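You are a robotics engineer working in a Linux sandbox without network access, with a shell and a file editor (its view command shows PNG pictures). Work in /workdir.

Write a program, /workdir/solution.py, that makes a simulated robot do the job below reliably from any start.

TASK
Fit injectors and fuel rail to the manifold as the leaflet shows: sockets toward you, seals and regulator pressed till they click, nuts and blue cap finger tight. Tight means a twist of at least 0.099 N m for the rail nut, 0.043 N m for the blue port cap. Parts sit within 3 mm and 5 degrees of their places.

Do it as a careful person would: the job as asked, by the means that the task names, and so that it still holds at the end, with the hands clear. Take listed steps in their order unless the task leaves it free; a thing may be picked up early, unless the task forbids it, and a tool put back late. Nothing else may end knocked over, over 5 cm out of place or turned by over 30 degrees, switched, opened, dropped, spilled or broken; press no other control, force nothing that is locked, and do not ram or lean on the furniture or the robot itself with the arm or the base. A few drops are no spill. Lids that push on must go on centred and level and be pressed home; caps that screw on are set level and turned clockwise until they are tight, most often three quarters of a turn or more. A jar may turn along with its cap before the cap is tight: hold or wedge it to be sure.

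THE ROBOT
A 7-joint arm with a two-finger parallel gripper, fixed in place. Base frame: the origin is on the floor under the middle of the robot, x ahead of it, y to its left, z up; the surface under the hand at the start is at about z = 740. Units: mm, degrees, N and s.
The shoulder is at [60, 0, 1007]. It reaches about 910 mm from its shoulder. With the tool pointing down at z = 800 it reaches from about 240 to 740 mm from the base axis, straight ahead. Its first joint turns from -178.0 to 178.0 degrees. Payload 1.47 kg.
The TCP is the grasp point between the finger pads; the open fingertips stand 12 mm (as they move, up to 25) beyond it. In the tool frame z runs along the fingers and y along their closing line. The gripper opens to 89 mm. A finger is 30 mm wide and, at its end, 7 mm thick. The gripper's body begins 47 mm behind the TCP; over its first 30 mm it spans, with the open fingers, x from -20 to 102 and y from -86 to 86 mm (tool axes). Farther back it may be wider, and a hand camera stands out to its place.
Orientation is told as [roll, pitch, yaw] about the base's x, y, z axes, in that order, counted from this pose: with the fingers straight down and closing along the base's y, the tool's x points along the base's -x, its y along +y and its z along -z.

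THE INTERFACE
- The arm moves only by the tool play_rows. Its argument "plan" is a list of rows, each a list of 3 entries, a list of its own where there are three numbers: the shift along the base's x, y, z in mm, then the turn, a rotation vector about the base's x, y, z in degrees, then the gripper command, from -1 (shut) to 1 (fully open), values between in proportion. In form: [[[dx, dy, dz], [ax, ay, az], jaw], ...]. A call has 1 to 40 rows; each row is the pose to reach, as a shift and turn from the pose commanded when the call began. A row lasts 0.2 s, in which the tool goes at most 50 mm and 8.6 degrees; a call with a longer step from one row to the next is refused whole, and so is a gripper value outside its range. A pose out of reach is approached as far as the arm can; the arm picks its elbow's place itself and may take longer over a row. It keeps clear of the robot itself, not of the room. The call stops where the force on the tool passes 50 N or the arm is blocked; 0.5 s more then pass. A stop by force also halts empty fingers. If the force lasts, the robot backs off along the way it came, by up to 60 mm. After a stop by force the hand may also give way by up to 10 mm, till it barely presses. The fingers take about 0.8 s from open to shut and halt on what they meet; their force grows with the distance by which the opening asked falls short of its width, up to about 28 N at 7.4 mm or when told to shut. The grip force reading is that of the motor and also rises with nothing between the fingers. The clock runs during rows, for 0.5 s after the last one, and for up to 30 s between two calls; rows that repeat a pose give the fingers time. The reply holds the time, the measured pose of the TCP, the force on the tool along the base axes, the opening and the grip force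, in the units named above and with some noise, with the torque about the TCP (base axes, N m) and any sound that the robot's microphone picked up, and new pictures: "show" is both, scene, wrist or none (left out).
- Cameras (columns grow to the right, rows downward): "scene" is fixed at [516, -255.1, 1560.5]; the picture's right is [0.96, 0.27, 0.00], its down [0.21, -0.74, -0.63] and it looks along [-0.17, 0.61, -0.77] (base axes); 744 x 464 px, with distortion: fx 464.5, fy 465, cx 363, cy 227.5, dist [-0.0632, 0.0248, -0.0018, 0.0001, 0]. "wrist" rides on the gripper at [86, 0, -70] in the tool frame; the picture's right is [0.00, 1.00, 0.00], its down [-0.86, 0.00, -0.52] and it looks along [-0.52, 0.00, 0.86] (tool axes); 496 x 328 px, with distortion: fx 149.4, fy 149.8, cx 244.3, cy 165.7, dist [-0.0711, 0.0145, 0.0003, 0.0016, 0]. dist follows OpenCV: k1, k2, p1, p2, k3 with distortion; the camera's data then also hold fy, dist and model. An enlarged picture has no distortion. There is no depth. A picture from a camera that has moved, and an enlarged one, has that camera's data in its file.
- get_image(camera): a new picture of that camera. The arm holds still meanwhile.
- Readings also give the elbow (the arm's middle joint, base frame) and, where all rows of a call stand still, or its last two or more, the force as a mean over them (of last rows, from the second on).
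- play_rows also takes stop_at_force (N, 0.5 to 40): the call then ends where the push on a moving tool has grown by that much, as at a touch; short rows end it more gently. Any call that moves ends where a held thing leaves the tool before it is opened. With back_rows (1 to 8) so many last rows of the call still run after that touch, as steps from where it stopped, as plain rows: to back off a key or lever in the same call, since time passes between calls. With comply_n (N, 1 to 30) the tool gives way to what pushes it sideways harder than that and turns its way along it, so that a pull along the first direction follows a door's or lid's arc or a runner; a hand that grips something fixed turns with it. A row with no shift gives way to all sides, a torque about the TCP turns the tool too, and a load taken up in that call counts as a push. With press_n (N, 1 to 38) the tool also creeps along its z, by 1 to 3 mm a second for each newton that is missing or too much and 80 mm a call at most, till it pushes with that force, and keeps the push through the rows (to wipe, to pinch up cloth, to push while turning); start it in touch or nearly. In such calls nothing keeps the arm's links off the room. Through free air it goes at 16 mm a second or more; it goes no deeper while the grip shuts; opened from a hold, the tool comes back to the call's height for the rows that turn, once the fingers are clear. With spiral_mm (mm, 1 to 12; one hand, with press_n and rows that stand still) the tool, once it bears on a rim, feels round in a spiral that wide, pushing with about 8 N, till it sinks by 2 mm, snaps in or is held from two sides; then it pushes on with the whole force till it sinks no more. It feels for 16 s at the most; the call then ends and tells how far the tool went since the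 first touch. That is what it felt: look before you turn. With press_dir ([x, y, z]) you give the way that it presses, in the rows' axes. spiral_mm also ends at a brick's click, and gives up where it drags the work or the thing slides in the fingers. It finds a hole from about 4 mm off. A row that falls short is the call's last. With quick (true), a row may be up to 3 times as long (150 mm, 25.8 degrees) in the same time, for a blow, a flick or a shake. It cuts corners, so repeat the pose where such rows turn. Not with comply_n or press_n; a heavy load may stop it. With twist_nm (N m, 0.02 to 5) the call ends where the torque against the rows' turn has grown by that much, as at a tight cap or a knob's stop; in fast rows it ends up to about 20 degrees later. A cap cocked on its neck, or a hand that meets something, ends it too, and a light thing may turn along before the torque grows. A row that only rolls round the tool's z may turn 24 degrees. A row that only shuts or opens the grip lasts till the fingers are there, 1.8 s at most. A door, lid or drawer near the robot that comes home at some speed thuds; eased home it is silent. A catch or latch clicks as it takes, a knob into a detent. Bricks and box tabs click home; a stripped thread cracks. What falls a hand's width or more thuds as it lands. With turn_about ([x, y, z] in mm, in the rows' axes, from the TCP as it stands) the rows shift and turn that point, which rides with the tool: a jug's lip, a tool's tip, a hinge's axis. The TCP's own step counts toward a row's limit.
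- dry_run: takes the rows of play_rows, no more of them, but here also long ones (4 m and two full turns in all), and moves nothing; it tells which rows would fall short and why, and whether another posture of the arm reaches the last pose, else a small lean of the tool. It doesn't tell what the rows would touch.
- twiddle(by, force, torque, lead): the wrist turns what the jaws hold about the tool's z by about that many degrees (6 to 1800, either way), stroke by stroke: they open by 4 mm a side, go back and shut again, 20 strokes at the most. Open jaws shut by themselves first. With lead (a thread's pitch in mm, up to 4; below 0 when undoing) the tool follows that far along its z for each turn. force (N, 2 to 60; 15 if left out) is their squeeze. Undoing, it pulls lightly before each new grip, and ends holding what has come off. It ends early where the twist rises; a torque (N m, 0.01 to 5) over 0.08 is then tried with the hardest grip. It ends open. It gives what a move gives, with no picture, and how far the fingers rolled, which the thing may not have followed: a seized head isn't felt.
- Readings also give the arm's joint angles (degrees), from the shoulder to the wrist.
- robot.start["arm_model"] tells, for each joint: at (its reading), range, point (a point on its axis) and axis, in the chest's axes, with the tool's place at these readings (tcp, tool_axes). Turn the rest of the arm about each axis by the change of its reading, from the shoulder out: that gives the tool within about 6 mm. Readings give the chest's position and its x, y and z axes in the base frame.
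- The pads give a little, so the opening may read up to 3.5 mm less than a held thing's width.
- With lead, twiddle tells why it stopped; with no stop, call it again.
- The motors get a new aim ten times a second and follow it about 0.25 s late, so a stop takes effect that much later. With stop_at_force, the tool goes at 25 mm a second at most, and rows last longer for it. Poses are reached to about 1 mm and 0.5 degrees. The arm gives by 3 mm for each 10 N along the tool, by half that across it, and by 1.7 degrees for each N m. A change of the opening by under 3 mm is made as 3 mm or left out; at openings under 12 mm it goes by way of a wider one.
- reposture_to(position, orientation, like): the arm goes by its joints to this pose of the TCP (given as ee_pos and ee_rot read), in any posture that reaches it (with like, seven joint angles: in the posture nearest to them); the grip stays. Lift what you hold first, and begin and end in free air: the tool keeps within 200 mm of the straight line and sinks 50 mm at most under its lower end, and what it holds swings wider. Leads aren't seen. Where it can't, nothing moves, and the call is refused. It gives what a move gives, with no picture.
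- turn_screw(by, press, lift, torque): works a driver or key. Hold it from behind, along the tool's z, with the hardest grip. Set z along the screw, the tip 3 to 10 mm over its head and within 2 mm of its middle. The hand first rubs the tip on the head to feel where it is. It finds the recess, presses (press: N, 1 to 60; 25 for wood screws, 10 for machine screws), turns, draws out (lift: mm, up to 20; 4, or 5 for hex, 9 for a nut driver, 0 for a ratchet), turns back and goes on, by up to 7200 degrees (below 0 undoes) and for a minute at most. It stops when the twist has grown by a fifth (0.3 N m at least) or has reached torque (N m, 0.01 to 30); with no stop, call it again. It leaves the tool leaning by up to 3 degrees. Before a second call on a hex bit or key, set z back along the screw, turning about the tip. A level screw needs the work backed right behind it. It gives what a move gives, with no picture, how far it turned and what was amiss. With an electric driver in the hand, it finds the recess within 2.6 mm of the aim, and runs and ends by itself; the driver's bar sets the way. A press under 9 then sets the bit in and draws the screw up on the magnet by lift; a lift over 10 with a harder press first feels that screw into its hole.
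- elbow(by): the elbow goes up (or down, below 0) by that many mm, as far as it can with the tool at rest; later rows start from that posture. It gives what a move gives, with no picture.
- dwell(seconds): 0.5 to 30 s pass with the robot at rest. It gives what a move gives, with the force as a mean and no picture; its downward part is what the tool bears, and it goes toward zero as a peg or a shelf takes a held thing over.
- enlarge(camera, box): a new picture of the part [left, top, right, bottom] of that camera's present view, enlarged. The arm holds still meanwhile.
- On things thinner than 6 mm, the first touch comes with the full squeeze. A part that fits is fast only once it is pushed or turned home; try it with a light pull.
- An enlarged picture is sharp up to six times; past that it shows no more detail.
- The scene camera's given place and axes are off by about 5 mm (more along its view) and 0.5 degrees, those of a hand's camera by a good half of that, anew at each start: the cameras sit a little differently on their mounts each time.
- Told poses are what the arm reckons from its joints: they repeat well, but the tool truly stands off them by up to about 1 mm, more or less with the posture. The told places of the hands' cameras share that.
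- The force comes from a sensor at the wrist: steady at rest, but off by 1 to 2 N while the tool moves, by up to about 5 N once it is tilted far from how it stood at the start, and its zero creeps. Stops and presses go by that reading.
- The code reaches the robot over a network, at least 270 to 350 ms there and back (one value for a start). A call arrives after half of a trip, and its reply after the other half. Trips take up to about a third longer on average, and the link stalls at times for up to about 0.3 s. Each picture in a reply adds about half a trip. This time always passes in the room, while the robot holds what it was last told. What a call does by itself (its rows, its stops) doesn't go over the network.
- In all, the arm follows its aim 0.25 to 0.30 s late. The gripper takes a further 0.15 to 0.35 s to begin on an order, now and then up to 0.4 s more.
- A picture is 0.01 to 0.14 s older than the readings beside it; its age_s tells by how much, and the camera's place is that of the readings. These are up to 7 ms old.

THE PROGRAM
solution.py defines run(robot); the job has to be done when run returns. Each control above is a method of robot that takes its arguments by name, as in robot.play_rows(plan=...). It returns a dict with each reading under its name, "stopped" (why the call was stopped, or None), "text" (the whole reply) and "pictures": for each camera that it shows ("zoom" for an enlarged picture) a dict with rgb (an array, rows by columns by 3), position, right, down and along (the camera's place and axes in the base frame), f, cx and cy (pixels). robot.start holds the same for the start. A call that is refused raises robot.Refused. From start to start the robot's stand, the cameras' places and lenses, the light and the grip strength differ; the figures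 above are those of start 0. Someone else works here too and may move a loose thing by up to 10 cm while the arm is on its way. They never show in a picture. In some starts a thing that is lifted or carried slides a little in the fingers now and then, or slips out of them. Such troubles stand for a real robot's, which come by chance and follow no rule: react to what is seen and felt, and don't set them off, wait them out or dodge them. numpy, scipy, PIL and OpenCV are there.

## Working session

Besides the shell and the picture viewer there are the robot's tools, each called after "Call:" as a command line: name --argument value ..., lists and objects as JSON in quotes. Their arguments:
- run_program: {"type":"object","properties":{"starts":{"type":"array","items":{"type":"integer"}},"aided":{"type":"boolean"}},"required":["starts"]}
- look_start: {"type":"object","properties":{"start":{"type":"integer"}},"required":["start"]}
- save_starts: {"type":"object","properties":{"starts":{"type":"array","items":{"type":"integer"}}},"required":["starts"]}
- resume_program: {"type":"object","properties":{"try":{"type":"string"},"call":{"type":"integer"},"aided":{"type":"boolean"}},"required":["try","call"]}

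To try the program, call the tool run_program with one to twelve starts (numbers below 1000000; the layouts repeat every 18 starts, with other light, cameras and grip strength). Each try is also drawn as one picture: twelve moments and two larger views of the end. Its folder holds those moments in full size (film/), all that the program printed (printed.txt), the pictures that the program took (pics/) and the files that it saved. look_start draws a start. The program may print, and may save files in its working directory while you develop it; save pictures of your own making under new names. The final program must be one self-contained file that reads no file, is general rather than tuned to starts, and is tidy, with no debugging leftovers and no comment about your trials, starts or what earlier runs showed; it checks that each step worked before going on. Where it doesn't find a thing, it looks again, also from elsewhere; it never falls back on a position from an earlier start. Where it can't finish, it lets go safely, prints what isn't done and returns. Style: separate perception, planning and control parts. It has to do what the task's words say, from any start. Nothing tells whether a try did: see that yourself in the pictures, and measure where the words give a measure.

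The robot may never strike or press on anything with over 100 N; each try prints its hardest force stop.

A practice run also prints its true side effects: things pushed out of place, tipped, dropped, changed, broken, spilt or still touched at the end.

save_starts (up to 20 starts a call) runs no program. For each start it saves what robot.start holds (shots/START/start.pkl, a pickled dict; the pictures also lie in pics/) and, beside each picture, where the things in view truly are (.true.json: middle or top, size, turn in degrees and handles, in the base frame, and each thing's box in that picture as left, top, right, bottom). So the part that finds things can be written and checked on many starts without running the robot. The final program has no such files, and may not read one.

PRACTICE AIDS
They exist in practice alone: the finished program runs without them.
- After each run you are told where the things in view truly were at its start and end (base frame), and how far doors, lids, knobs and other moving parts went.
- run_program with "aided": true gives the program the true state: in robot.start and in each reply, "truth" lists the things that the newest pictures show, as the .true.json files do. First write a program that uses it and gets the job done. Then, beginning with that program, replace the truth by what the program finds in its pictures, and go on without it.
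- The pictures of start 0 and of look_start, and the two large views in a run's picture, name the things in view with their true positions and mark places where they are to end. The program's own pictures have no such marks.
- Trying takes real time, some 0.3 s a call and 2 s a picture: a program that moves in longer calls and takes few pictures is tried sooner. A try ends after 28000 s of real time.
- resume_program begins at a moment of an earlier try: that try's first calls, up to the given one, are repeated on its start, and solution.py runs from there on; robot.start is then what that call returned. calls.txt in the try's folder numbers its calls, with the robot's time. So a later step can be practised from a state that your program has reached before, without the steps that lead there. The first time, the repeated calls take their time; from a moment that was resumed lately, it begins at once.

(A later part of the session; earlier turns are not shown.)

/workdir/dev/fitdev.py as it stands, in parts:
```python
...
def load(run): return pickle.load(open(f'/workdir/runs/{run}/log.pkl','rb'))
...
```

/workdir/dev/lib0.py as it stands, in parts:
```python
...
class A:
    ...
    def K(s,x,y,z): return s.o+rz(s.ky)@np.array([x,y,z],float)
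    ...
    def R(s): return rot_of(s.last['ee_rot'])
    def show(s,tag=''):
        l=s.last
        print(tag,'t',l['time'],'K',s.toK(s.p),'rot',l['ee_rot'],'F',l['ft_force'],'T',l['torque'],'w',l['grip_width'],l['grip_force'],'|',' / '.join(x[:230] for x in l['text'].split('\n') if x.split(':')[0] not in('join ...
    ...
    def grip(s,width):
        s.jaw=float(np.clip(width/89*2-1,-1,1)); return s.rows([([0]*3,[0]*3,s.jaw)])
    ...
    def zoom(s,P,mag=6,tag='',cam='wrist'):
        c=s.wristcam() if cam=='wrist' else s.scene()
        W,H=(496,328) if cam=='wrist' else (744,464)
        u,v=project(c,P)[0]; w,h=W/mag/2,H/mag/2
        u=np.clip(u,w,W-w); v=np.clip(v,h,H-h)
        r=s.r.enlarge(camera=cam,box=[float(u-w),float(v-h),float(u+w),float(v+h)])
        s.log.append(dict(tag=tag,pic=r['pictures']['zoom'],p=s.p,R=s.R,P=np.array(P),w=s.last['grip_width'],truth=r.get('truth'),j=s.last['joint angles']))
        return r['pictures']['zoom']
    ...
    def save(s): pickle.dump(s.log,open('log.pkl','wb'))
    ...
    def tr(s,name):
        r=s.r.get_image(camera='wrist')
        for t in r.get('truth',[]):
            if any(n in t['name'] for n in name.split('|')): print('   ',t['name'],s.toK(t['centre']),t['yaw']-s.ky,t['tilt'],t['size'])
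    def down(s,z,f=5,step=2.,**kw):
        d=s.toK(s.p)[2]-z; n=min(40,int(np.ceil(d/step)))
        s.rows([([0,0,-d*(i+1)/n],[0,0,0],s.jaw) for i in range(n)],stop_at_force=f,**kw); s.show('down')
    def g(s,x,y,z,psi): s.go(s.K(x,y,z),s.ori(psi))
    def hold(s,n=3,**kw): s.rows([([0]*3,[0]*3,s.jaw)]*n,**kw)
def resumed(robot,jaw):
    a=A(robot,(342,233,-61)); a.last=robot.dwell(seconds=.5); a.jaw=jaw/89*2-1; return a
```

```bash
cd /workdir && cat src/10_geometry.py src/30_view.py
```

```text
"""Fits seals, injectors, spacers, fuel rail, nuts, regulator and port cap to the manifold.

The file has five parts: geometry, the kit's drawings, perception, planning and control.
Lengths are in mm, angles in degrees, forces in N and torques in N m.
"""
import itertools
from dataclasses import dataclass, field
from typing import Callable

import cv2
import numpy as np
from scipy.optimize import least_squares
from scipy.spatial.transform import Rotation


# ======================================================================================
# Geometry
# ======================================================================================

UP = np.array([0.0, 0.0, 1.0])


def turn(rotation_vector):
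    return Rotation.from_rotvec(np.asarray(rotation_vector, float), degrees=True).as_matrix()


def turn_between(start, end):
    """The rotation vector that takes one orientation to another."""
    return Rotation.from_matrix(end @ start.T).as_rotvec(degrees=True)


def wrapped(angle, period=360.0):
    return (angle + period / 2) % period - period / 2


def unit(vectors):
    return vectors / (np.linalg.norm(vectors, axis=-1, keepdims=True) + 1e-12)


class Pose:
    """A place and an orientation. `a @ b` chains poses, `a @ points` carries points along."""

    def __init__(self, place=(0, 0, 0), axes=None):
        self.place = np.array(place, float)
        self.axes = np.eye(3) if axes is None else np.array(axes, float)

    @staticmethod
    def of(x=0.0, y=0.0, z=0.0, rx=0.0, ry=0.0, rz=0.0):
        return Pose((x, y, z), turn((rx, ry, rz)))

    def __matmul__(self, other):
        if isinstance(other, Pose):
            return Pose(self @ other.place, self.axes @ other.axes)
        return np.asarray(other, float) @ self.axes.T + self.place

    def inverse(self):
        return Pose(-self.place @ self.axes, self.axes.T)

    def shifted(self, shift):
        return Pose(self.place + shift, self.axes)

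    def raised(self, height):
        return self.shifted(height * UP)

    def at_height(self, height):
        return self.raised(height - self.place[2])

    @property
    def heading(self):
        return float(np.degrees(np.arctan2(self.axes[1, 0], self.axes[0, 0])))

    @property
    def lean(self):
        return float(np.degrees(np.arccos(np.clip(self.axes[2, 2], -1, 1))))


def circle(radius, height, count=48, centre=(0.0, 0.0)):
    """Points on a level circle, and the tangents there."""
    angles = np.arange(count) * 2 * np.pi / count
    cos, sin = np.cos(angles), np.sin(angles)
    points = np.stack([centre[0] + radius * cos, centre[1] + radius * sin, np.full(count, height)], 1)
    return points, np.stack([-sin, cos, np.zeros(count)], 1)


def line(start, end, spacing=1.0):
    """Points on a straight line, and the tangents there."""
    start, end = np.array(start, float), np.array(end, float)
    count = max(1, int(round(np.linalg.norm(end - start) / spacing)))
    points = start + np.outer((np.arange(count) + 0.5) / count, end - start)
    return points, np.tile(unit(end - start), (count, 1))


def joined(curves):
    points, tangents = zip(*curves)
    return np.concatenate(points), np.concatenate(tangents)


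class Lathe:
    """A solid of revolution about z, given by the (radius, height) corners of its section."""

    CELL = 0.1

    def __init__(self, *section, centre=(0.0, 0.0), plain=()):
        """`plain` lists the heights of corners that show as no edge."""
        self.section = np.array(section, float)
        self.centre = np.array([*centre, 0.0])
        self.plain = plain
        self.radius = self.section[:, 0].max()
        self.foot, self.top = self.section[:, 1].min(), self.section[:, 1].max()
        cells = np.round((self.section - [0, self.foot]) / self.CELL).astype(np.int32) + [0, 1]
        filled = np.zeros((cells[:, 1].max() + 2, cells[:, 0].max() + 2), np.uint8)
        cv2.fillPoly(filled, [cells], 1)
        self.filled = cv2.erode(filled, np.ones((3, 3), np.uint8)).astype(bool)

    def contains(self, points):
        points = points - self.centre
        column = np.round(np.hypot(points[..., 0], points[..., 1]) / self.CELL).astype(int)
        row = np.round((points[..., 2] - self.foot) / self.CELL).astype(int) + 1
        rows, columns = self.filled.shape
        return self.filled[np.clip(row, 0, rows - 1), np.minimum(column, columns - 1)]

    def curves(self, eye):
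        """The corners' circles and the flanks' outlines as they appear from `eye`."""
        eye = eye - self.centre
        curves = [circle(r, z, int(np.clip(6 * r, 24, 64)), self.centre)
                  for r, z in self.section if r > 0 and z not in self.plain]
        distance, bearing = np.hypot(eye[0], eye[1]), np.arctan2(eye[1], eye[0])
        for (r0, z0), (r1, z1) in zip(self.section, self.section[1:]):
            if z1 - z0 < 1.5 or r0 == 0:
                continue
            reach = r0 - (r1 - r0) / (z1 - z0) * (z0 - eye[2])
            if abs(reach) < 0.95 * distance:
                for angle in bearing + np.array([-1, 1]) * np.arccos(reach / distance):
                    out = np.array([np.cos(angle), np.sin(angle), 0.0])
                    curves.append(line(self.centre + r0 * out + z0 * UP, self.centre + r1 * out + z1 * UP))
        return curves


class Prism:
    """A convex polygon drawn out along z; `pose` sets it in its part."""

    def __init__(self, corners, foot, top, pose=None):
        self.corners, self.foot, self.top = np.array(corners, float), foot, top
        self.pose = pose or Pose()
        sides = unit(np.roll(self.corners, -1, 0) - self.corners)
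        self.normals = np.stack([sides[:, 1], -sides[:, 0]], 1)
        self.offsets = (self.normals * self.corners).sum(1)

    @staticmethod
    def box(x, y, z, pose=None):
        return Prism([(x[0], y[0]), (x[1], y[0]), (x[1], y[1]), (x[0], y[1])], *z, pose)

    @staticmethod
    def hexagon(across_flats, foot, top, pose=None):
        angles = np.radians(30 + 60 * np.arange(6))
        return Prism(np.stack([np.cos(angles), np.sin(angles)], 1) * across_flats / np.sqrt(3), foot, top, pose)

    def contains(self, points):
        points = self.pose.inverse() @ points
        inside = (points[..., :2] @ self.normals.T < self.offsets - 0.1).all(-1)
        return inside & (points[..., 2] > self.foot + 0.1) & (points[..., 2] < self.top - 0.1)

    def curves(self, eye):
        curves = []
        for a, b in zip(self.corners, np.roll(self.corners, -1, 0)):
            curves += [line((*a, z), (*b, z)) for z in (self.foot, self.top)]
            curves.append(line((*a, self.foot), (*a, self.top)))
        return [(self.pose @ points, tangents @ self.pose.axes.T) for points, tangents in curves]


class Shape:
    """A part's solids with further edges on them; `screens` hide edges and show none of their own."""

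    SIGHT_STEPS = np.concatenate([np.arange(0.4, 6, 0.4), np.arange(6, 70, 1.5)])

    def __init__(self, *solids, edges=(), screens=()):
        self.solids, self.edges, self.screens = list(solids), list(edges), list(screens)

    def outline(self, eye, blocked=None):
        """The edge points that can be seen from `eye`, and the tangents there."""
        points, tangents = joined(self.edges + [c for solid in self.solids for c in solid.curves(eye)])
        sight = points[:, None] + self.SIGHT_STEPS[:, None] * unit(eye - points)[:, None]
        hidden = np.zeros(len(points), bool) if blocked is None else blocked(sight).any(1)
        for solid in self.solids + self.screens:
            hidden |= solid.contains(sight).any(1)
        return points[~hidden], tangents[~hidden]


# ======================================================================================
# Perception
# ======================================================================================

class View:
    """A picture with its camera. `mount` corrects the camera's told pose."""

    DIRECTIONS = 16

    def __init__(self, picture, mount=None):
        self.rgb = picture.get("rgb")
        axes = np.array([picture["right"], picture["down"], picture["along"]], float).T
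        self.told = Pose(picture["position"], Rotation.from_matrix(axes).as_matrix())
        self.camera = self.told @ (mount or Pose())
        self.focal = np.array([picture["f"], picture.get("fy", picture["f"])], float)
        self.centre = np.array([picture["cx"], picture["cy"]], float)
        self.distortion = picture.get("dist")
        self._slopes = self._edge_maps = None

    def project(self, points):
        local = (np.asarray(points, float) - self.camera.place) @ self.camera.axes
        flat = local[..., :2] / np.maximum(local[..., 2:], 1e-3)
        if self.distortion is not None:
            k1, k2, p1, p2, k3 = self.distortion
            x, y = flat[..., 0], flat[..., 1]
            r2 = np.minimum(x * x + y * y, 5.0)
            scale = 1 + r2 * (k1 + r2 * (k2 + r2 * k3))
            flat = np.stack([x * scale + 2 * p1 * x * y + p2 * (r2 + 2 * x * x),
                             y * scale + p1 * (r2 + 2 * y * y) + 2 * p2 * x * y], -1)
        return flat * self.focal + self.centre

    def shows(self, pixels, margin=2):
        height, width = self.rgb.shape[:2]
        return ((pixels >= margin) & (pixels < np.array([width, height]) - 1 - margin)).all(-1)

    def pixels_per_mm(self, point):
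        return self.focal[0] / max((self.camera.inverse() @ point)[2], 1.0)

    @staticmethod
    def sample(image, pixels):
        flat = pixels.reshape(-1, pixels.shape[-2], 2).astype(np.float32)
        values = cv2.remap(image, flat[..., 0], flat[..., 1], cv2.INTER_LINEAR)
        return values.reshape(*pixels.shape[:-1], -1)

    def colours(self, points):
        """The colours at these points; black outside the picture."""
        return self.sample(self.rgb, self.project(points)).astype(float)

    @property
    def slopes(self):
        """The picture's gradients along its columns and rows, in units of its grain."""
        if self._slopes is None:
            smooth = cv2.GaussianBlur(np.sqrt(self.rgb.astype(np.float32) + 6), (0, 0), 0.9)
            slopes = [cv2.Sobel(smooth, cv2.CV_32F, *order, ksize=1) for order in ((1, 0), (0, 1))]
            grain = np.percentile(np.linalg.norm(slopes[0], axis=2), 40) + 0.02
            self._slopes = [slope / np.float32(grain) for slope in slopes]
        return self._slopes

    def edge_strength(self, pixels, normals):
        """How much more the colour changes across an edge with these normals than along it."""
        du, dv = (self.sample(slope, pixels) for slope in self.slopes)
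        across = np.linalg.norm(du * normals[..., :1] + dv * normals[..., 1:], axis=-1)
        along = np.linalg.norm(dv * normals[..., :1] - du * normals[..., 1:], axis=-1)
        return across, along

    @property
    def edge_maps(self):
        """For each of some directions, a map from 0 to 1 of the edges with that normal."""
        if self._edge_maps is None:
            du, dv = self.slopes
            uu, uv, vv = (du * du).sum(2), (du * dv).sum(2), (dv * dv).sum(2)
            maps = []
            for angle in np.arange(self.DIRECTIONS) * np.pi / self.DIRECTIONS:
                cos, sin = np.float32(np.cos(angle)), np.float32(np.sin(angle))
                across = np.maximum(uu * cos * cos + 2 * uv * cos * sin + vv * sin * sin, 0)
                excess = np.maximum(np.sqrt(across) - np.sqrt(np.maximum(uu + vv - across, 0)) - 0.5, 0)
                edges = excess / (excess + 4)
                edges[[0, -1]] = edges[:, [0, -1]] = 0
                maps.append(edges)
            self._edge_maps = np.array(maps)
        return self._edge_maps


@dataclass
class Sighting:
    """A shape's fitted pose, with the share of its edges that were found there."""
    pose: Pose
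    support: float
    view: View


def projected_outline(view, shape, pose, blocked=None):
    """The shape's edge points that the view shows: in the shape's frame, as pixels, and their normals."""
    hides = None if blocked is None else lambda sight: blocked(pose @ sight)
    points, tangents = shape.outline(pose.inverse() @ view.camera.place, hides)
    pixels = view.project(pose @ points)
    along = unit(view.project(pose @ (points + 0.05 * tangents)) - pixels)
    return points, pixels, np.stack([along[:, 1], -along[:, 0]], 1)


def slide_outline(view, shape, pose, shifts, blocked=None):
    """How well the shape's outline lies on the picture's edges at each of these shifts."""
    points, _, normals = projected_outline(view, shape, pose, blocked)
    if len(points) < 10:
        return np.zeros(len(shifts))
    every = max(1, len(points) // 250)
    points, normals = pose @ points[::every], normals[::every]
    direction = np.round(np.arctan2(normals[:, 1], normals[:, 0]) / np.pi * View.DIRECTIONS)
    direction = direction.astype(int) % View.DIRECTIONS
    maps, scores = view.edge_maps, []
    for batch in np.array_split(shifts, len(shifts) // 2000 + 1):
        pixels = np.round(view.project(points + batch[:, None])).astype(int)
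        columns = np.clip(pixels[..., 0], 0, maps.shape[2] - 1)
        rows = np.clip(pixels[..., 1], 0, maps.shape[1] - 1)
        scores.append(maps[direction, rows, columns].mean(1))
    return np.concatenate(scores)


def search(view, shape, guesses, reach, blocked=None):
    """The best pose among the guesses, each slid by up to `reach` along its own axes."""
    best, best_score = guesses[0], -1.0
    for guess in guesses:
        step = 1.2 / view.pixels_per_mm(guess.place)
        steps = [np.linspace(-r, r, 2 * int(np.ceil(r / step)) + 1) for r in reach]
        shifts = np.stack(np.meshgrid(*steps), -1).reshape(-1, 3) @ guess.axes.T
        scores = slide_outline(view, shape, guess, shifts, blocked)
        if scores.max() > best_score:
            best, best_score = guess.shifted(shifts[scores.argmax()]), scores.max()
    return best


def nearest_edges(view, pixels, normals, reach):
    """Along each normal: the offset of the strongest edge within reach, and whether it is a clear one."""
    offsets = np.arange(-reach, reach + 0.01, 0.25)
    across, along = view.edge_strength(pixels + offsets[:, None, None] * normals, normals)
    peak, index = across.argmax(0), np.arange(len(pixels))
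    strength = across[peak, index]
    clear = (peak > 0) & (peak < len(offsets) - 1) & (strength > 2.5) & (strength > 1.6 * along[peak, index])
    weights = np.maximum(across - 0.7 * strength, 0) * (np.abs(offsets[:, None] - offsets[peak]) < 1.6)
    return (weights * offsets[:, None]).sum(0) / (weights.sum(0) + 1e-9), clear


def refine(views, shape, pose, freedom, blocked=None):
    """Fits the pose to the edges in the views. `freedom` tells how far each of x, y, z, rx, ry, rz may go."""
    freedom = np.array(freedom, float)
    free, start, values = freedom > 0, pose, np.zeros(6)

    def posed(free_values):
        values[free] = free_values
        return start @ Pose.of(*values)

    for reach in (3.0, 2.5, 2.0, 2.0):
        matches, shown, close = [], 0, 0
        for view in views:
            points, pixels, normals = projected_outline(view, shape, pose, blocked)
            inside = view.shows(pixels, 4)
            if inside.sum() < max(10, 0.3 * len(points)):
                return Sighting(pose, 0.0, views[0])
            points, pixels, normals = points[inside], pixels[inside], normals[inside]
            offsets, clear = nearest_edges(view, pixels, normals, reach)
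            matches.append((view, points[clear], (pixels + offsets[:, None] * normals)[clear], normals[clear]))
            shown += len(points)
            close += np.sum(clear & (np.abs(offsets) < 1.0))

        def misfit(free_values):
            moved = posed(free_values)
            gaps = [((v.project(moved @ p) - edges) * n).sum(1) for v, p, edges, n in matches]
            return np.concatenate(gaps + [0.5 * free_values / freedom[free]])

        pose = posed(least_squares(misfit, values[free], loss="cauchy", f_scale=0.5, max_nfev=12).x)
    return Sighting(pose, close / shown, views[0])


def locate(view, shape, guesses, reach, freedom=(3, 3, 0, 0, 0, 0), blocked=None):
    return refine([view], shape, search(view, shape, guesses, reach, blocked), freedom, blocked)
```

```bash
cd /workdir && cat dev/lib0.py dev/fitdev.py dev/dims.py dev/mont.py dev/pr.sh
```

```text
import numpy as np, cv2, pickle
from scipy.spatial.transform import Rotation as Rot
np.set_printoptions(suppress=True,precision=2,linewidth=200)
R0=np.diag([-1.,1,-1])
def rz(a): return Rot.from_euler('z',a,degrees=True).as_matrix()
def rot_of(e): return Rot.from_euler('xyz',e,degrees=True).as_matrix()@R0
def eul_of(R): return Rot.from_matrix(R@R0).as_euler('xyz',degrees=True)
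def project(pic,P):
    d=np.atleast_2d(P)-pic['position']
    z=d@pic['along']; x=d@pic['right']/z; y=d@pic['down']/z
    if pic.get('dist') is not None:
        k1,k2,p1,p2,k3=pic['dist']; r=x*x+y*y; s=1+k1*r+k2*r*r+k3*r**3
        x,y=x*s+2*p1*x*y+p2*(r+2*x*x),y*s+p1*(r+2*y*y)+2*p2*x*y
    return np.stack([pic['cx']+pic['f']*x,pic['cy']+pic.get('fy',pic['f'])*y],1)
class A:
    def __init__(s,robot,kit=None):
        s.r=robot; s.last=robot.start; s.jaw=1.0; s.log=[]
        if kit is None:
            rail=[t for t in robot.start['truth'] if 'fuel rail' in t['name']][0]
            kit=(rail['centre'][0],rail['centre'][1],rail['yaw'])
        s.o=np.array([kit[0],kit[1],754.]); s.ky=kit[2]
    def K(s,x,y,z): return s.o+rz(s.ky)@np.array([x,y,z],float)
    def toK(s,p): return rz(s.ky).T@(np.array(p)-s.o)
    def ori(s,psi,tilt=0,roll=0): return rz(s.ky+psi-180)@R0@Rot.from_euler('yx',[tilt,roll],degrees=True).as_matrix()
    @property
    def p(s): return np.array(s.last['ee_pos'])
    @property
    def R(s): return rot_of(s.last['ee_rot'])
    def show(s,tag=''):
        l=s.last
        print(tag,'t',l['time'],'K',s.toK(s.p),'rot',l['ee_rot'],'F',l['ft_force'],'T',l['torque'],'w',l['grip_width'],l['grip_force'],'|',' / '.join(x[:230] for x in l['text'].split('\n') if x.split(':')[0] not in('joint angles','joints allow a turn about the tool\'s z of','time','ee_pos','ee_rot','ft_force','torque','grip_width','grip_force','elbow','chest position','chest axes')))
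    def rows(s,plan,**kw):
        s.last=s.r.play_rows(plan=[[list(map(float,a)),list(map(float,b)),float(c)] for a,b,c in plan],**kw); return s.last
    def go(s,p,R=None,step=40,**kw):
        d=np.array(p)-s.p; w=np.zeros(3) if R is None else Rot.from_matrix(R@s.R.T).as_rotvec(degrees=True)
        n=int(max(1,np.ceil(np.linalg.norm(d)/step),np.ceil(np.linalg.norm(w)/8)))
        return s.rows([(d*(i+1)/n,w*(i+1)/n,s.jaw) for i in range(n)]+([] if kw else [(d,w,s.jaw)]),**kw)
    def grip(s,width):
        s.jaw=float(np.clip(width/89*2-1,-1,1)); return s.rows([([0]*3,[0]*3,s.jaw)])
    def wristcam(s):
        R=s.R; return dict(position=s.p+R@[86,0,-70],right=R@[0,1,0],down=R@[-.8562,0,-.5167],along=R@[-.5167,0,.8562],f=149.4,fy=149.8,cx=244.3,cy=165.7,dist=[-0.0711,0.0145,0.0003,0.0016,0])
    def zoom(s,P,mag=6,tag='',cam='wrist'):
        c=s.wristcam() if cam=='wrist' else s.scene()
        W,H=(496,328) if cam=='wrist' else (744,464)
        u,v=project(c,P)[0]; w,h=W/mag/2,H/mag/2
        u=np.clip(u,w,W-w); v=np.clip(v,h,H-h)
        r=s.r.enlarge(camera=cam,box=[float(u-w),float(v-h),float(u+w),float(v+h)])
        s.log.append(dict(tag=tag,pic=r['pictures']['zoom'],p=s.p,R=s.R,P=np.array(P),w=s.last['grip_width'],truth=r.get('truth'),j=s.last['joint angles']))
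        return r['pictures']['zoom']
    def scene(s):
        if not hasattr(s,'sc'): s.sc=s.r.get_image(camera='scene')['pictures']['scene']
        return s.sc
    def full(s,tag=''):
        r=s.r.get_image(camera='wrist')
        s.log.append(dict(tag=tag,pic=r['pictures']['wrist'],p=s.p,R=s.R,w=s.last['grip_width'],truth=r.get('truth'),j=s.last['joint angles']))
    def save(s): pickle.dump(s.log,open('log.pkl','wb'))
    def home(s,psi=90):
        p=s.K(0,30,320); az=np.degrees(np.arctan2(p[1],p[0]-60))
        s.last=s.r.reposture_to(position=list(map(float,p)),orientation=list(map(float,eul_of(s.ori(psi)))),like=[az,0,0,100,0,80,az-s.ky-psi]); s.show('home')

    def tr(s,name):
        r=s.r.get_image(camera='wrist')
        for t in r.get('truth',[]):
            if any(n in t['name'] for n in name.split('|')): print('   ',t['name'],s.toK(t['centre']),t['yaw']-s.ky,t['tilt'],t['size'])
    def down(s,z,f=5,step=2.,**kw):
        d=s.toK(s.p)[2]-z; n=min(40,int(np.ceil(d/step)))
        s.rows([([0,0,-d*(i+1)/n],[0,0,0],s.jaw) for i in range(n)],stop_at_force=f,**kw); s.show('down')
    def g(s,x,y,z,psi): s.go(s.K(x,y,z),s.ori(psi))
    def hold(s,n=3,**kw): s.rows([([0]*3,[0]*3,s.jaw)]*n,**kw)
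def resumed(robot,jaw):
    a=A(robot,(342,233,-61)); a.last=robot.dwell(seconds=.5); a.jaw=jaw/89*2-1; return a
import sys,pickle; sys.path.insert(0,'/workdir/dev')
from mont import mont
import numpy as np
np.set_printoptions(suppress=True,precision=2,linewidth=200)
def load(run): return pickle.load(open(f'/workdir/runs/{run}/log.pkl','rb'))
def overlay(view,shape,pose,up=2,half=None,blocked=None,gamma=.65):
    im=cv2.resize(view.rgb,None,fx=up,fy=up,interpolation=cv2.INTER_CUBIC)
    im=np.clip((im/255.)**gamma*280,0,255).astype(np.uint8)
    pts,px,n=projected_outline(view,shape,pose,blocked)
    if len(px):
        off,ok=nearest_edges(view,px,n,2.0)
        for u,o,k in zip(px,off,ok):
            c=tuple(int(round(x)) for x in (u+.5)*up-.5); cv2.rectangle(im,c,(c[0]+(up>1),c[1]+(up>1)),(0,255,0) if k and abs(o)<1 else (255,0,255),-1)
        if half:
            u=np.clip((((px.min(0)+px.max(0))/2+.5)*up).astype(int),0,im.shape[1::-1]); im=np.pad(im,((half,half),(half,half),(0,0))); im=im[u[1]:u[1]+2*half,u[0]:u[0]+2*half]
    elif half: im=im[:2*half,:2*half]
    return im
def fit_dims(make,x0,obs,sig=1.0,iters=4,free=(1,1,0,0,0,0)):
    """obs: list of (view,pose); fits dims x with per-view pose freedom (by alternation with joint GN)"""
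    x=np.array(x0,float); poses=[p for v,p in obs]; free=np.array(free)>0; nf=free.sum()
    for it in range(iters):
        sh=make(*x); J=[];r=[]
        pert=[make(*(x+0.02*np.eye(len(x))[k])) for k in range(len(x))]
        for i,((v,_),p) in enumerate(zip(obs,poses)):
            eye=p.inverse()@v.camera.place
            pts,px,n=projected_outline(v,sh,p); ins=v.shows(px,4); pts,px,n=pts[ins],px[ins],n[ins]
            off,ok=nearest_edges(v,px,n,3 if it<2 else 2)
            from scipy.spatial import cKDTree
            Jx=[]
            for s2 in pert:
                allp=joined(s2.edges+[c for so in s2.solids for c in so.curves(eye)])[0]
                d,j=cKDTree(allp).query(pts); dd=((v.project(p@allp[j])-px)*n).sum(1)/0.02; dd[d>0.1]=0; Jx.append(dd)
            Jp=np.zeros((len(pts),nf*len(obs)))
            for a,k in enumerate(np.where(free)[0]): Jp[:,nf*i+a]=((v.project(p@Pose.of(*0.01*np.eye(6)[k])@pts)-px)*n).sum(1)/0.01
            J.append(np.c_[np.array(Jx).T,Jp][ok]); r.append(off[ok])
        J=np.concatenate(J); r=np.concatenate(r); d=np.zeros(J.shape[1])
        for _ in range(8):
            w=1/(1+((r-J@d)/0.6)**2); d=np.linalg.solve(J.T@(J*w[:,None])+np.eye(len(d))*2/sig**2,J.T@(w*r))
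        x=x+d[:len(x)]
        for i in range(len(obs)):
            e=np.zeros(6); e[free]=d[len(x)+nf*i:len(x)+nf*(i+1)]; poses[i]=poses[i]@Pose.of(*e)
    print('dims',x.round(2).tolist(),'res',np.median(abs(r)).round(2),len(r)); return x,poses
exec(open('src/10_geometry.py').read()+open('src/30_view.py').read()+open('dev/fitdev.py').read())
m=np.load('dev/m0.npy'); M=Pose.of(*m); K=Pose.of(342,233,754,0,0,-61)
R={r:load(f'{r:03d}_start0') for r in (4,5,6,7,8,9,10,11)}
def V(r,i): return View(R[r][i]['pic'],M)
def job(make,x0,items,reach=(3,3,0),half=220,up=2,**kw):
    obs=[]
    for r,i,p in items:
        v=V(r,i); s=locate(v,make(*x0),[K@Pose.of(*p)],reach); obs.append((v,s.pose))
    x,poses=fit_dims(make,x0,obs,**kw); sh=make(*x); ims=[]
    for (v,_),p,it in zip(obs,poses,items):
        s=refine([v],sh,p,(3,3,0,0,0,0)); print('  ',it[:2],(K.inverse()@s.pose).place,round(s.support,2)); ims.append(overlay(v,sh,s.pose,up,half))
    return ims
if __name__=='__main__':
  ims=[]
  def inj(rb,zb,ry,zy0,zy1,rs0,zs,rs,ro,zo0,zo1,zt):
    return Shape(Lathe((0,16),(rb,16),(rb,zy0),(ry,zy0+.001),(ry,zy1),(rs0,zs),(rs,zs+.001),(rs,zo0),(ro,zo0+1),(ro,zo1-1),(rs,zo1),(rs,zt),(0,zt)))
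  ims+=job(inj,[9.5,16,10.4,28,47,8,50.5,6.6,7.6,61.5,65.5,68],[(8,1,(-264,28.7,2)),(9,9,(-264,78.7,2)),(5,24,(-264,28.7,2)),(9,11,(-125.5,77.7,54))])
  def reg(r0,z0,r1,z1,z2,r2,z3,r3,z4,r4,z5):
    return Shape(Lathe((0,z0),(r0,z0),(r0,z1-1),(r1,z1),(r1,z2),(r2,z2+1),(r2,z3),(r3,z4),(r4,z4+.001),(r4,z5),(0,z5)))
  ims+=job(reg,[15.5,14,17.5,24,27,16,35,12,40,2.2,48],[(11,5,(262,152.5,2)),(5,4,(262,152.5,2)),(11,7,(262,152.5,193.6))])
  mont(ims,4,'v/m.png')
import sys,pickle,numpy as np,cv2,re
def mont(ims,cols,out,tags=None,scale=1):
    h=max(i.shape[0] for i in ims); w=max(i.shape[1] for i in ims)
    rows=(len(ims)+cols-1)//cols
    M=np.zeros((rows*h,cols*w,3),np.uint8)
    for k,i in enumerate(ims):
        i=np.ascontiguousarray(i).copy()
        if tags: cv2.putText(i,tags[k],(3,13),0,0.45,(255,255,0),1)
        M[k//cols*h:k//cols*h+i.shape[0],k%cols*w:k%cols*w+i.shape[1]]=i
    if scale!=1: M=cv2.resize(M,None,fx=scale,fy=scale,interpolation=cv2.INTER_AREA if scale<1 else cv2.INTER_CUBIC)
    cv2.imwrite(out,M[...,::-1])
if __name__=='__main__':
    L=pickle.load(open(sys.argv[1]+'/log.pkl','rb'))
    pat=sys.argv[2] if len(sys.argv)>2 else '.'
    idx=[i for i,l in enumerate(L) if re.search(pat,l['tag'])]
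    mont([L[i]['pic']['rgb'] for i in idx],int(sys.argv[3]) if len(sys.argv)>3 else 3,'/workdir/v/m.png',[f"{i} {L[i]['tag']}" for i in idx],float(sys.argv[4]) if len(sys.argv)>4 else 1)
cut -c1-${2:-220} runs/$1/printed.txt | sed 's/stopped in row.*/STOP/; s/mean force[^]]*]//'
```

View /workdir/start0/pics/000_scene.png

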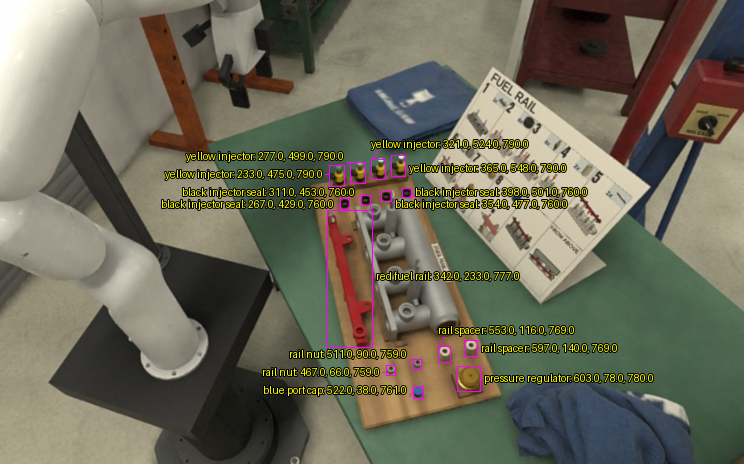

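```bash
cd /workdir && ls shots/0 shots/0/pics runs/011_start0 && python3 -c "
import json,glob
for f in glob.glob('shots/0/pics/*scene*.true.json'):
    for t in json.load(open(f)) if isinstance(json.load(open(f)),list) else json.load(open(f))['things']: print(t)
" | cut -c1-300; python3 - <<'E'
import pickle
s=pickle.load(open('/workdir/shots/0/start.pkl','rb'))
for k,v in s.items():
    if k!='pictures': print(k, str(v)[:1500])
print({k:(v if k!='rgb' else v.shape) for k,v in s['pictures']['wrist'].items()})
E
```

```text
runs/011_start0:
calls.txt
film
film.png
log.pkl
pics
printed.txt
solution.py

shots/0:
pics
start.pkl

shots/0/pics:
000_scene.json
000_scene.png
000_scene.true.json
000_wrist.json
000_wrist.png
000_wrist.true.json
{'name': 'yellow injector', 'centre': [233.0, 475.0, 790.0], 'size': [21.0, 34.0, 68.0], 'yaw': -61.0, 'tilt': 0, 'foot_top_z': [756.0, 824.0], 'box': [329, 165, 344, 186]}
{'name': 'yellow injector', 'centre': [277.0, 499.0, 790.0], 'size': [21.0, 34.0, 68.0], 'yaw': -61.0, 'tilt': 0, 'foot_top_z': [756.0, 824.0], 'box': [350, 162, 365, 183]}
{'name': 'yellow injector', 'centre': [321.0, 524.0, 790.0], 'size': [21.0, 34.0, 68.0], 'yaw': -61.0, 'tilt': 0, 'foot_top_z': [756.0, 824.0], 'box': [371, 159, 385, 179]}
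{'name': 'yellow injector', 'centre': [365.0, 548.0, 790.0], 'size': [21.0, 34.0, 68.0], 'yaw': -61.0, 'tilt': 0, 'foot_top_z': [756.0, 824.0], 'box': [391, 155, 405, 176]}
{'name': 'rail spacer', 'centre': [553.0, 116.0, 769.0], 'size': [18.0, 18.0, 30.0], 'yaw': -61.0, 'tilt': 0, 'foot_top_z': [754.0, 784.0], 'box': [438, 346, 450, 362]}
{'name': 'rail spacer', 'centre': [597.0, 140.0, 769.0], 'size': [18.0, 18.0, 30.0], 'yaw': -61.0, 'tilt': 0, 'foot_top_z': [754.0, 784.0], 'box': [464, 340, 477, 356]}
{'name': 'red fuel rail', 'centre': [342.0, 233.0, 777.0], 'size': [312.0, 50.0, 46.0], 'yaw': -61.0, 'tilt': 0, 'foot_top_z': [754.0, 800.0], 'box': [327, 210, 372, 347]}
{'name': 'black injector seal', 'centre': [267.0, 429.0, 760.0], 'size': [22.0, 22.0, 12.0], 'yaw': -61.0, 'tilt': 0, 'foot_top_z': [754.0, 766.0], 'box': [340, 198, 349, 209]}
{'name': 'black injector seal', 'centre': [311.0, 453.0, 760.0], 'size': [22.0, 22.0, 12.0], 'yaw': -61.0, 'tilt': 0, 'foot_top_z': [754.0, 766.0], 'box': [361, 195, 370, 205]}
{'name': 'black injector seal', 'centre': [354.0, 477.0, 760.0], 'size': [22.0, 22.0, 12.0], 'yaw': -61.0, 'tilt': 0, 'foot_top_z': [754.0, 766.0], 'box': [381, 191, 391, 201]}
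{'name': 'black injector seal', 'centre': [398.0, 501.0, 760.0], 'size': [22.0, 22.0, 12.0], 'yaw': -61.0, 'tilt': 0, 'foot_top_z': [754.0, 766.0], 'box': [402, 188, 411, 197]}
{'name': 'rail nut', 'centre': [467.0, 66.0, 759.0], 'size': [13.0, 15.0, 11.0], 'yaw': -61.0, 'tilt': 0, 'foot_top_z': [754.0, 765.0], 'box': [386, 365, 395, 375]}
{'name': 'rail nut', 'centre': [511.0, 90.0, 759.0], 'size': [13.0, 15.0, 11.0], 'yaw': -61.0, 'tilt': 0, 'foot_top_z': [754.0, 765.0], 'box': [413, 359, 421, 369]}
{'name': 'pressure regulator', 'centre': [603.0, 78.0, 780.0], 'size': [35.0, 35.0, 48.0], 'yaw': -61.0, 'tilt': 0, 'foot_top_z': [756.0, 804.0], 'box': [457, 366, 480, 391]}
{'name': 'blue port cap', 'centre': [522.0, 38.0, 761.0], 'size': [16.0, 16.0, 15.0], 'yaw': -61.0, 'tilt': 0, 'foot_top_z': [754.0, 769.0], 'box': [413, 386, 423, 398]}
stopped None
text time: 0.0
ee_pos: [125.2, 371.7, 1089.9]
ee_rot: [-0.1, 0.0, -0.1]
ft_force: [0.0, 0.0, 0.0]
torque: [0.0, 0.0, 0.0]
grip_width: 88.8
grip_force: 0.0
joint angles: [79.7, -19.3, 0.3, 116.2, 0.1, 83.2, -99.9]
elbow: [51.0, -47.1, 1300.9]
chest position: [0.1, -0.0, 1007.1]
chest axes: [[1.0, -0.0002, 0.0], [0.0002, 1.0, 0.0], [0.0, 0.0, 1.0]]
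time 0.0
ee_pos [125.2, 371.7, 1089.9]
ee_rot [-0.1, 0.0, -0.1]
ft_force [0.0, 0.0, 0.0]
torque [0.0, 0.0, 0.0]
grip_width 88.8
grip_force 0.0
joint angles [79.7, -19.3, 0.3, 116.2, 0.1, 83.2, -99.9]
elbow [51.0, -47.1, 1300.9]
chest position [0.1, -0.0, 1007.1]
chest axes [[1.0, -0.0002, 0.0], [0.0002, 1.0, 0.0], [0.0, 0.0, 1.0]]
arm_model {'at': [79.73, -19.32, 0.27, 116.21, 0.1, 83.2, -99.94], 'range': [[-175.0, 175.0], [-116.0, 118.0], [-175.0, 175.0], [-3.0, 181.0], [-175.0, 175.0], [-95.0, 178.0], [-175.0, 175.0]], 'point': [[60.0, 0.0, 0.0], [60.0, 0.0, 0.0], [42.7, -95.4, 276.5], [51.3, -46.6, 293.9], [112.0, 297.4, 329.7], [112.0, 297.4, 329.7], [125.2, 372.1, 232.6]], 'axis': [[0.0, 0.0, 1.0], [-0.984, 0.1784, 0.0], [-0.059, -0.3256, 0.9437], [-0.9847, 0.174, -0.0016], [0.1729, 0.9776, -0.1199], [-0.9847, 0.1742, 0.0002], [-0.0004, -0.0015, -1.0]], 'slides': [False, False, False, False, False, False, False], 'tcp': [125.2, 371.9, 82.8], 'tool_axes': [[-1.0, 0.0016, 0.0004], [0.0016, 1.0, -0.0015], [-0.0004, -0.0015, -1.0]]}
{'position': array([  38.4,  372.1, 1159.5]), 'right': array([ 0.0018,  1.    , -0.0023]), 'down': array([ 8.562e-01, -4.000e-04,  5.167e-01]), 'along': array([ 0.5167, -0.0029, -0.8562]), 'f': 149.4, 'cx': 244.3, 'cy': 165.7, 'fy': 149.8, 'dist': array([-0.0711,  0.0145,  0.0003,  0.0016,  0.    ]), 'model': 'radial', 'age_s': 0.132, 'rgb': (328, 496, 3)}
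```

```bash
cd /workdir && cat dev/e8.py; tail -5 runs/011_start0/calls.txt | cut -c1-200; sh dev/pr.sh 011_start0 | tail -22; cat dev/e7.py; python3 dev/mont.py runs/011_start0 . 4 0.8
```

```text
def run(robot):
    a=resumed(robot,0); Z=np.zeros(3)
    def tw(**kw):
        a.last=robot.twiddle(**kw); a.show('tw'); print(a.last['text'].split('chest axes')[1][-900:]); print(a.last['joint angles'])
    for i in range(4):
        tw(by=720,force=15,torque=0.15,lead=1.25); a.zoom(a.K(84,104,150),6,'tw'); a.tr('nut')
        if 'twist' in a.last['text']: break
    a.jaw=26/89*2-1; a.hold(1); a.g(84.3,104.3,230,90); a.zoom(a.K(84,104,150),6,'done')
    a.grip(50); a.g(262.3,153,230,90); a.g(262.3,153,100,90); a.zoom(a.K(262,153,30),5,'reg'); a.zoom(a.K(262,153,30),6,'reg','scene')
    a.down(48); a.grip(0); a.show('grip'); a.g(262.3,153,100,90); a.show('lift'); a.g(262.3,153,240,90); a.zoom(a.p+a.R@[0,0,25],4,'held'); a.zoom(a.p+a.R@[0,0,25],6,'held','scene')
    a.g(137,77.8,240,90); a.g(137,77.8,212,90); a.zoom(a.K(137,78,160),5,'hover'); a.zoom(a.K(137,78,160),6,'hover','scene')
    a.save()
292 670.1 s enlarge
293 672.2 s play_rows
294 673.5 s play_rows
295 673.9 s enlarge
296 674.5 s enlarge
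strokes: 6
[13.5, 1.8, 14.0, 122.2, -1.8, 56.2, 0.7]
    rail nut [ 83.24 104.78 149.  ] -1.0 0 [13.0, 15.0, 11.0]
    rail nut [207.    78.48   5.  ] 0.0 0 [13.0, 15.0, 11.0]
tw t 631.0 K [ 83.72 104.63 167.  ] rot [1.1, 0.1, -152.3] F [0.6, 0.6, 0.1] T [-0.12, 0.08, 0.0] w 21.1 0.1 |  / fingers rolled: 720.0 / strokes: 6
: [[1.0, 0.0, 0.0], [0.0, 1.0, 0.0], [0.0, 0.0, 1.0]]
fingers rolled: 720.0
strokes: 6
[13.8, 1.9, 13.7, 122.7, -1.8, 55.3, 0.9]
    rail nut [ 83.24 104.78 146.  ] -1.0 0 [13.0, 15.0, 11.0]
    rail nut [207.    78.48   5.  ] 0.0 0 [13.0, 15.0, 11.0]
tw t 645.2 K [ 83.91 104.76 167.  ] rot [0.7, 0.6, -158.4] F [0.6, 0.9, 0.0] T [-0.16, 0.08, 0.0] w 21.1 0.0 |  / fingers rolled: 1.0 / strokes: 2 / stopped: the twist at the wrist rose to 
: [[1.0, 0.0, 0.0], [0.0, 1.0, 0.0], [0.0, 0.0, 1.0]]
fingers rolled: 1.0
strokes: 2
stopped: the twist at the wrist rose to the torque asked for
[13.7, 1.7, 13.6, 123.1, -1.4, 54.8, 6.6]
    rail nut [ 83.24 104.78 146.  ] -8.0 0 [13.0, 15.0, 11.0]
    rail nut [207.    78.48   5.  ] 0.0 0 [13.0, 15.0, 11.0]
down t 663.7 K [262.15 153.22  48.1 ] rot [-0.2, -0.1, -151.0] F [0.3, 0.8, -0.1] T [-0.14, 0.03, 0.01] w 50.4 0.1 | 
grip t 665.7 K [262.16 153.44  48.4 ] rot [-0.2, 0.0, -151.0] F [0.1, 0.8, 0.2] T [-0.1, 0.02, 0.0] w 35.1 27.8 | 
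lift t 667.2 K [261.92 153.   100.3 ] rot [-0.2, -0.1, -151.0] F [0.4, 0.8, -0.9] T [-0.15, 0.04, 0.0] w 35.1 27.7 | 
def run(robot):
    a=resumed(robot,30); Z=np.zeros(3)
    a.grip(36)
    a.g(0,-13,230,0); a.g(0,-13,110,0); a.zoom(a.K(84,0,33),3,'rail'); a.zoom(a.K(136,-13,40),4,'socket'); a.g(0,-13,66,0); a.down(36); a.grip(0); a.hold(); a.show('grip')
    a.zoom(a.K(84,0,33),3,'railgrip')
    a.g(0,-13,70,0); a.show('lift'); a.g(0,-13,210,0); a.hold(); a.show('up'); a.zoom(a.p+a.R@[75,-10,3],2.5,'held'); a.full('held'); a.zoom(a.p,2.5,'held','scene'); a.tr('red')
    a.g(0.3,78.4,210,0); a.g(0.3,78.4,168,0); a.hold(); a.show('hover'); a.zoom(a.K(84,100,160),4,'hover'); a.zoom(a.K(0,78,130),3,'hover','scene')
    a.down(135,8,1.); a.tr('red'); a.zoom(a.K(84,100,145),4,'in')
    for f in (10,20,30):
        a.hold(4,press_n=f); a.show(f'press{f}')
    a.grip(36); a.show('open'); a.g(0.3,78.4,230,0); a.tr('red|inj|manif'); a.zoom(a.K(0,78,130),3,'done','scene'); a.zoom(a.K(84,100,145),5,'done'); a.zoom(a.K(136,78,150),5,'socket')
    a.g(206.6,27.5,230,90); a.grip(26); a.g(206.6,27.5,60,90); a.zoom(a.K(206.6,27.5,6),6,'nut'); a.down(28); a.grip(0); a.show('grip')
    a.g(206.6,27.5,230,90); a.zoom(a.p+a.R@[0,0,22],6,'held'); a.g(84.3,104.3,230,90); a.g(84.3,104.3,190,90); a.zoom(a.K(84,104,158),6,'hover'); a.down(160,4,1.); a.zoom(a.K(84,104,155),6,'on'); a.tr('nut')
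    a.save()
```

View /workdir/v/m.png

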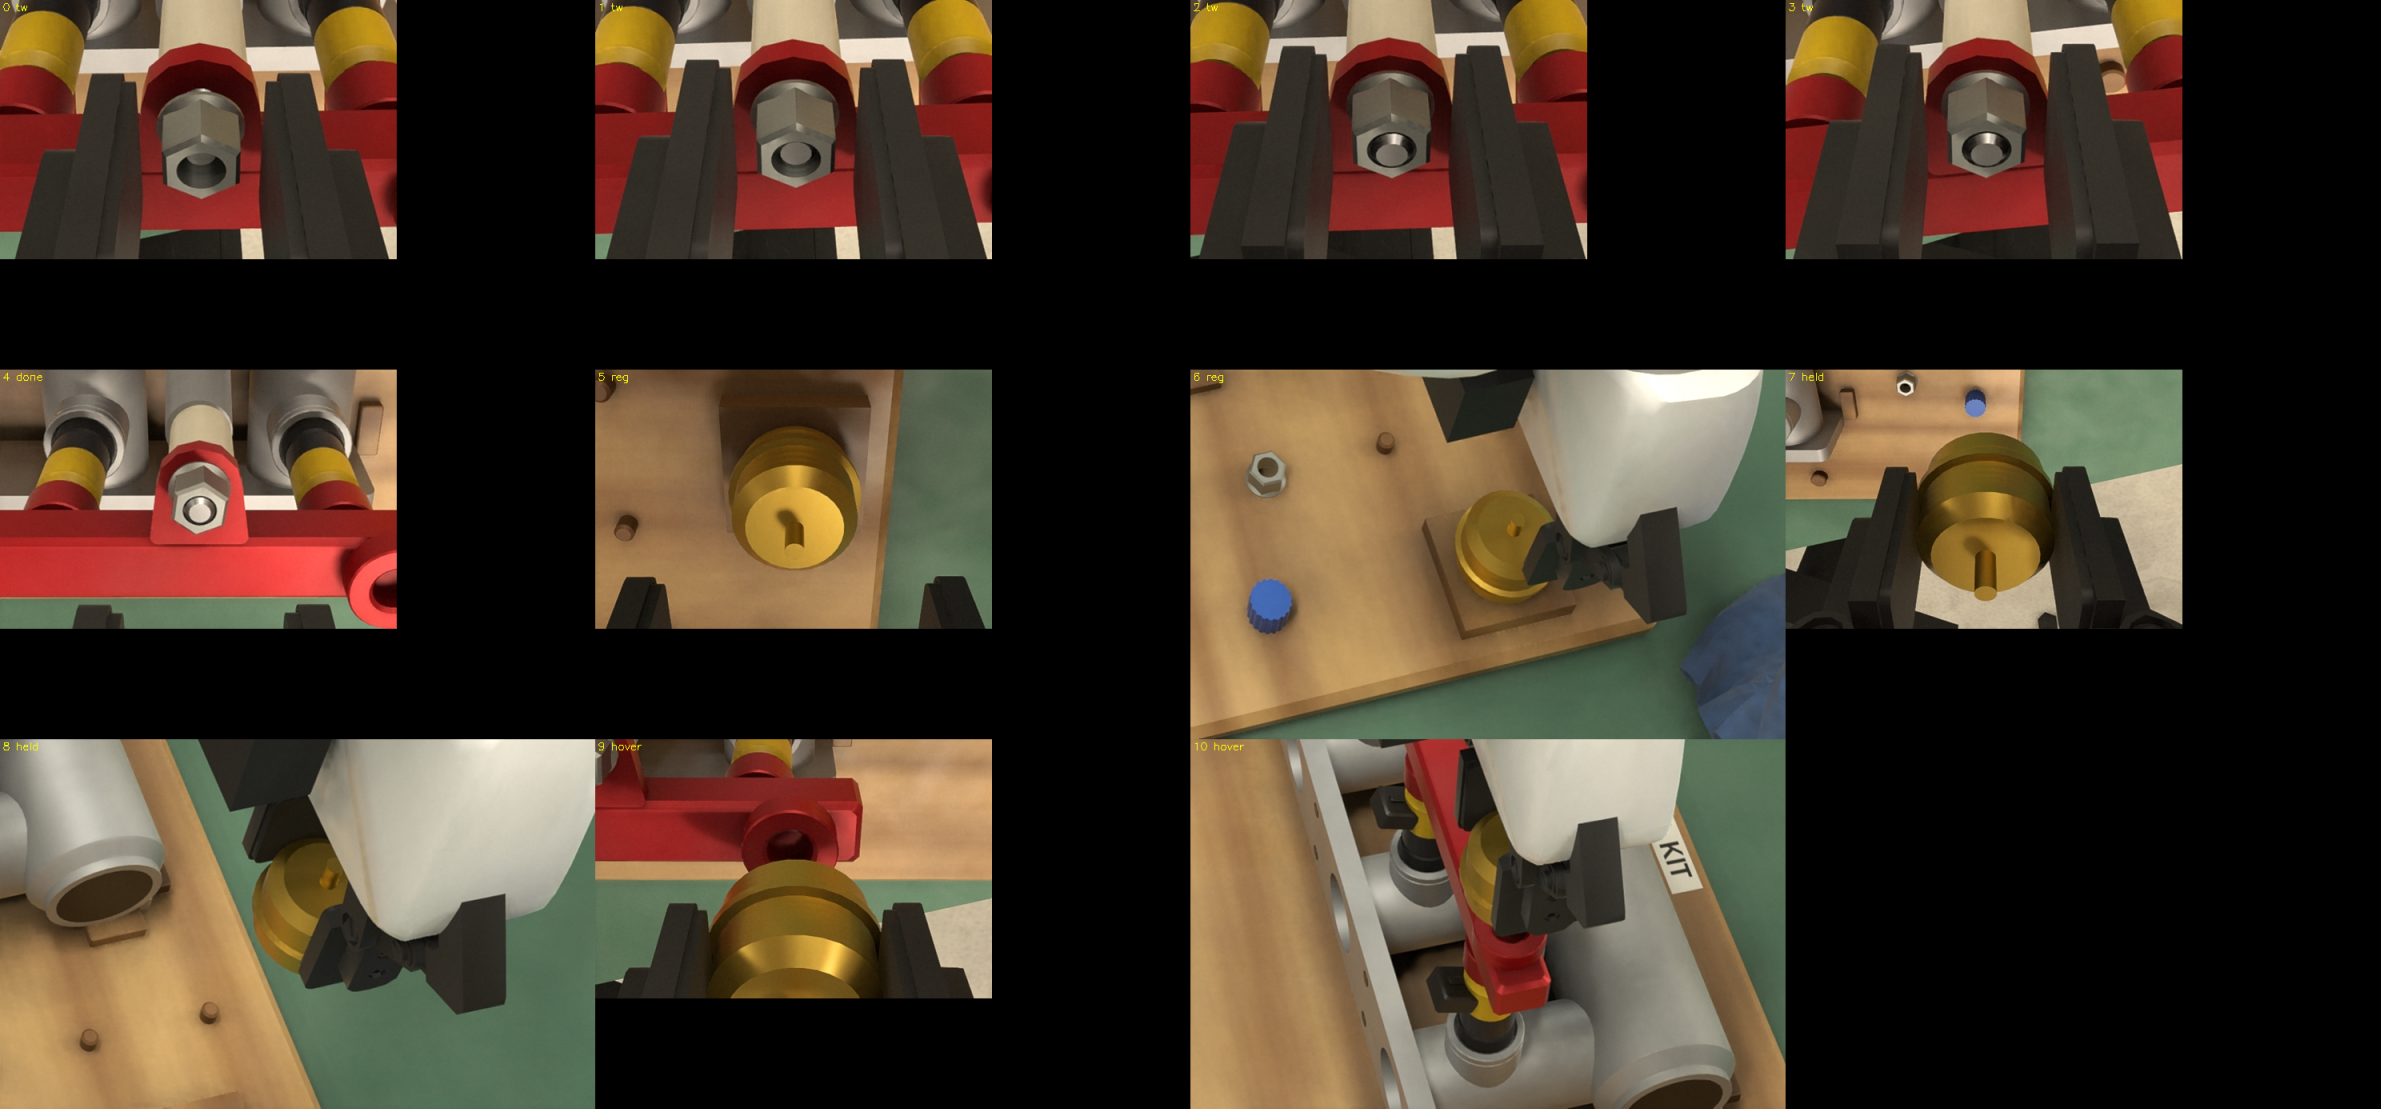

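```bash
cd /workdir && cat > dev/e9.py <<'E'
def run(robot):
    a=resumed(robot,0); Z=np.zeros(3)
    def tw(**kw):
        a.last=robot.twiddle(**kw); a.show('tw')
    a.g(135.2,78,212,90); a.hold(); a.zoom(a.K(135,78,160),4,'hover')
    a.down(175,5,1.); a.tr('regul'); a.zoom(a.p+a.R@[0,0,20],4,'touch')
    for f in (8,15,22,30,38):
        a.hold(5,press_n=f); a.show(f'press{f}')
        if 'heard' in a.last['text']: break
    a.tr('regul'); a.zoom(a.p+a.R@[0,0,20],4,'pressed')
    a.grip(50); a.show('open'); a.g(135.2,78,240,90); a.tr('regul|red'); a.zoom(a.K(135,78,170),5,'done'); a.zoom(a.K(135,78,170),6,'done','scene')
    a.g(110,60,250,90); a.zoom(a.K(135,78,170),6,'done'); a.g(135.2,140,230,90); a.zoom(a.K(135,78,170),6,'done side')
    a.g(257.7,62.5,240,90); a.grip(30); a.g(257.7,62.5,62,90); a.hold(); a.zoom(a.K(257.7,62.5,8),6,'cap'); a.tr('cap'); a.down(30); a.grip(0); a.show('grip')
    a.g(257.7,62.5,240,90); a.show('lift'); a.zoom(a.p+a.R@[0,0,22],6,'held'); a.g(-136.3,77.8,240,90); a.g(-136.3,77.8,205,90); a.hold(); a.zoom(a.K(-136,78,158),6,'hover'); a.down(170,4,1.); a.zoom(a.K(-136,78,158),6,'on'); a.tr('cap')
    for i in range(4):
        tw(by=720,force=15,torque=0.065,lead=1.0); a.zoom(a.K(-136,78,155),6,'tw'); a.tr('cap')
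        if 'twist' in a.last['text']: break
    a.jaw=30/89*2-1; a.hold(1); a.g(-136.3,77.8,230,90); a.zoom(a.K(-136,78,155),6,'done'); a.zoom(a.K(-136,78,155),6,'done','scene')
    a.save()
E
cat dev/lib0.py dev/e9.py > solution.py
```

```text
(no output)
```

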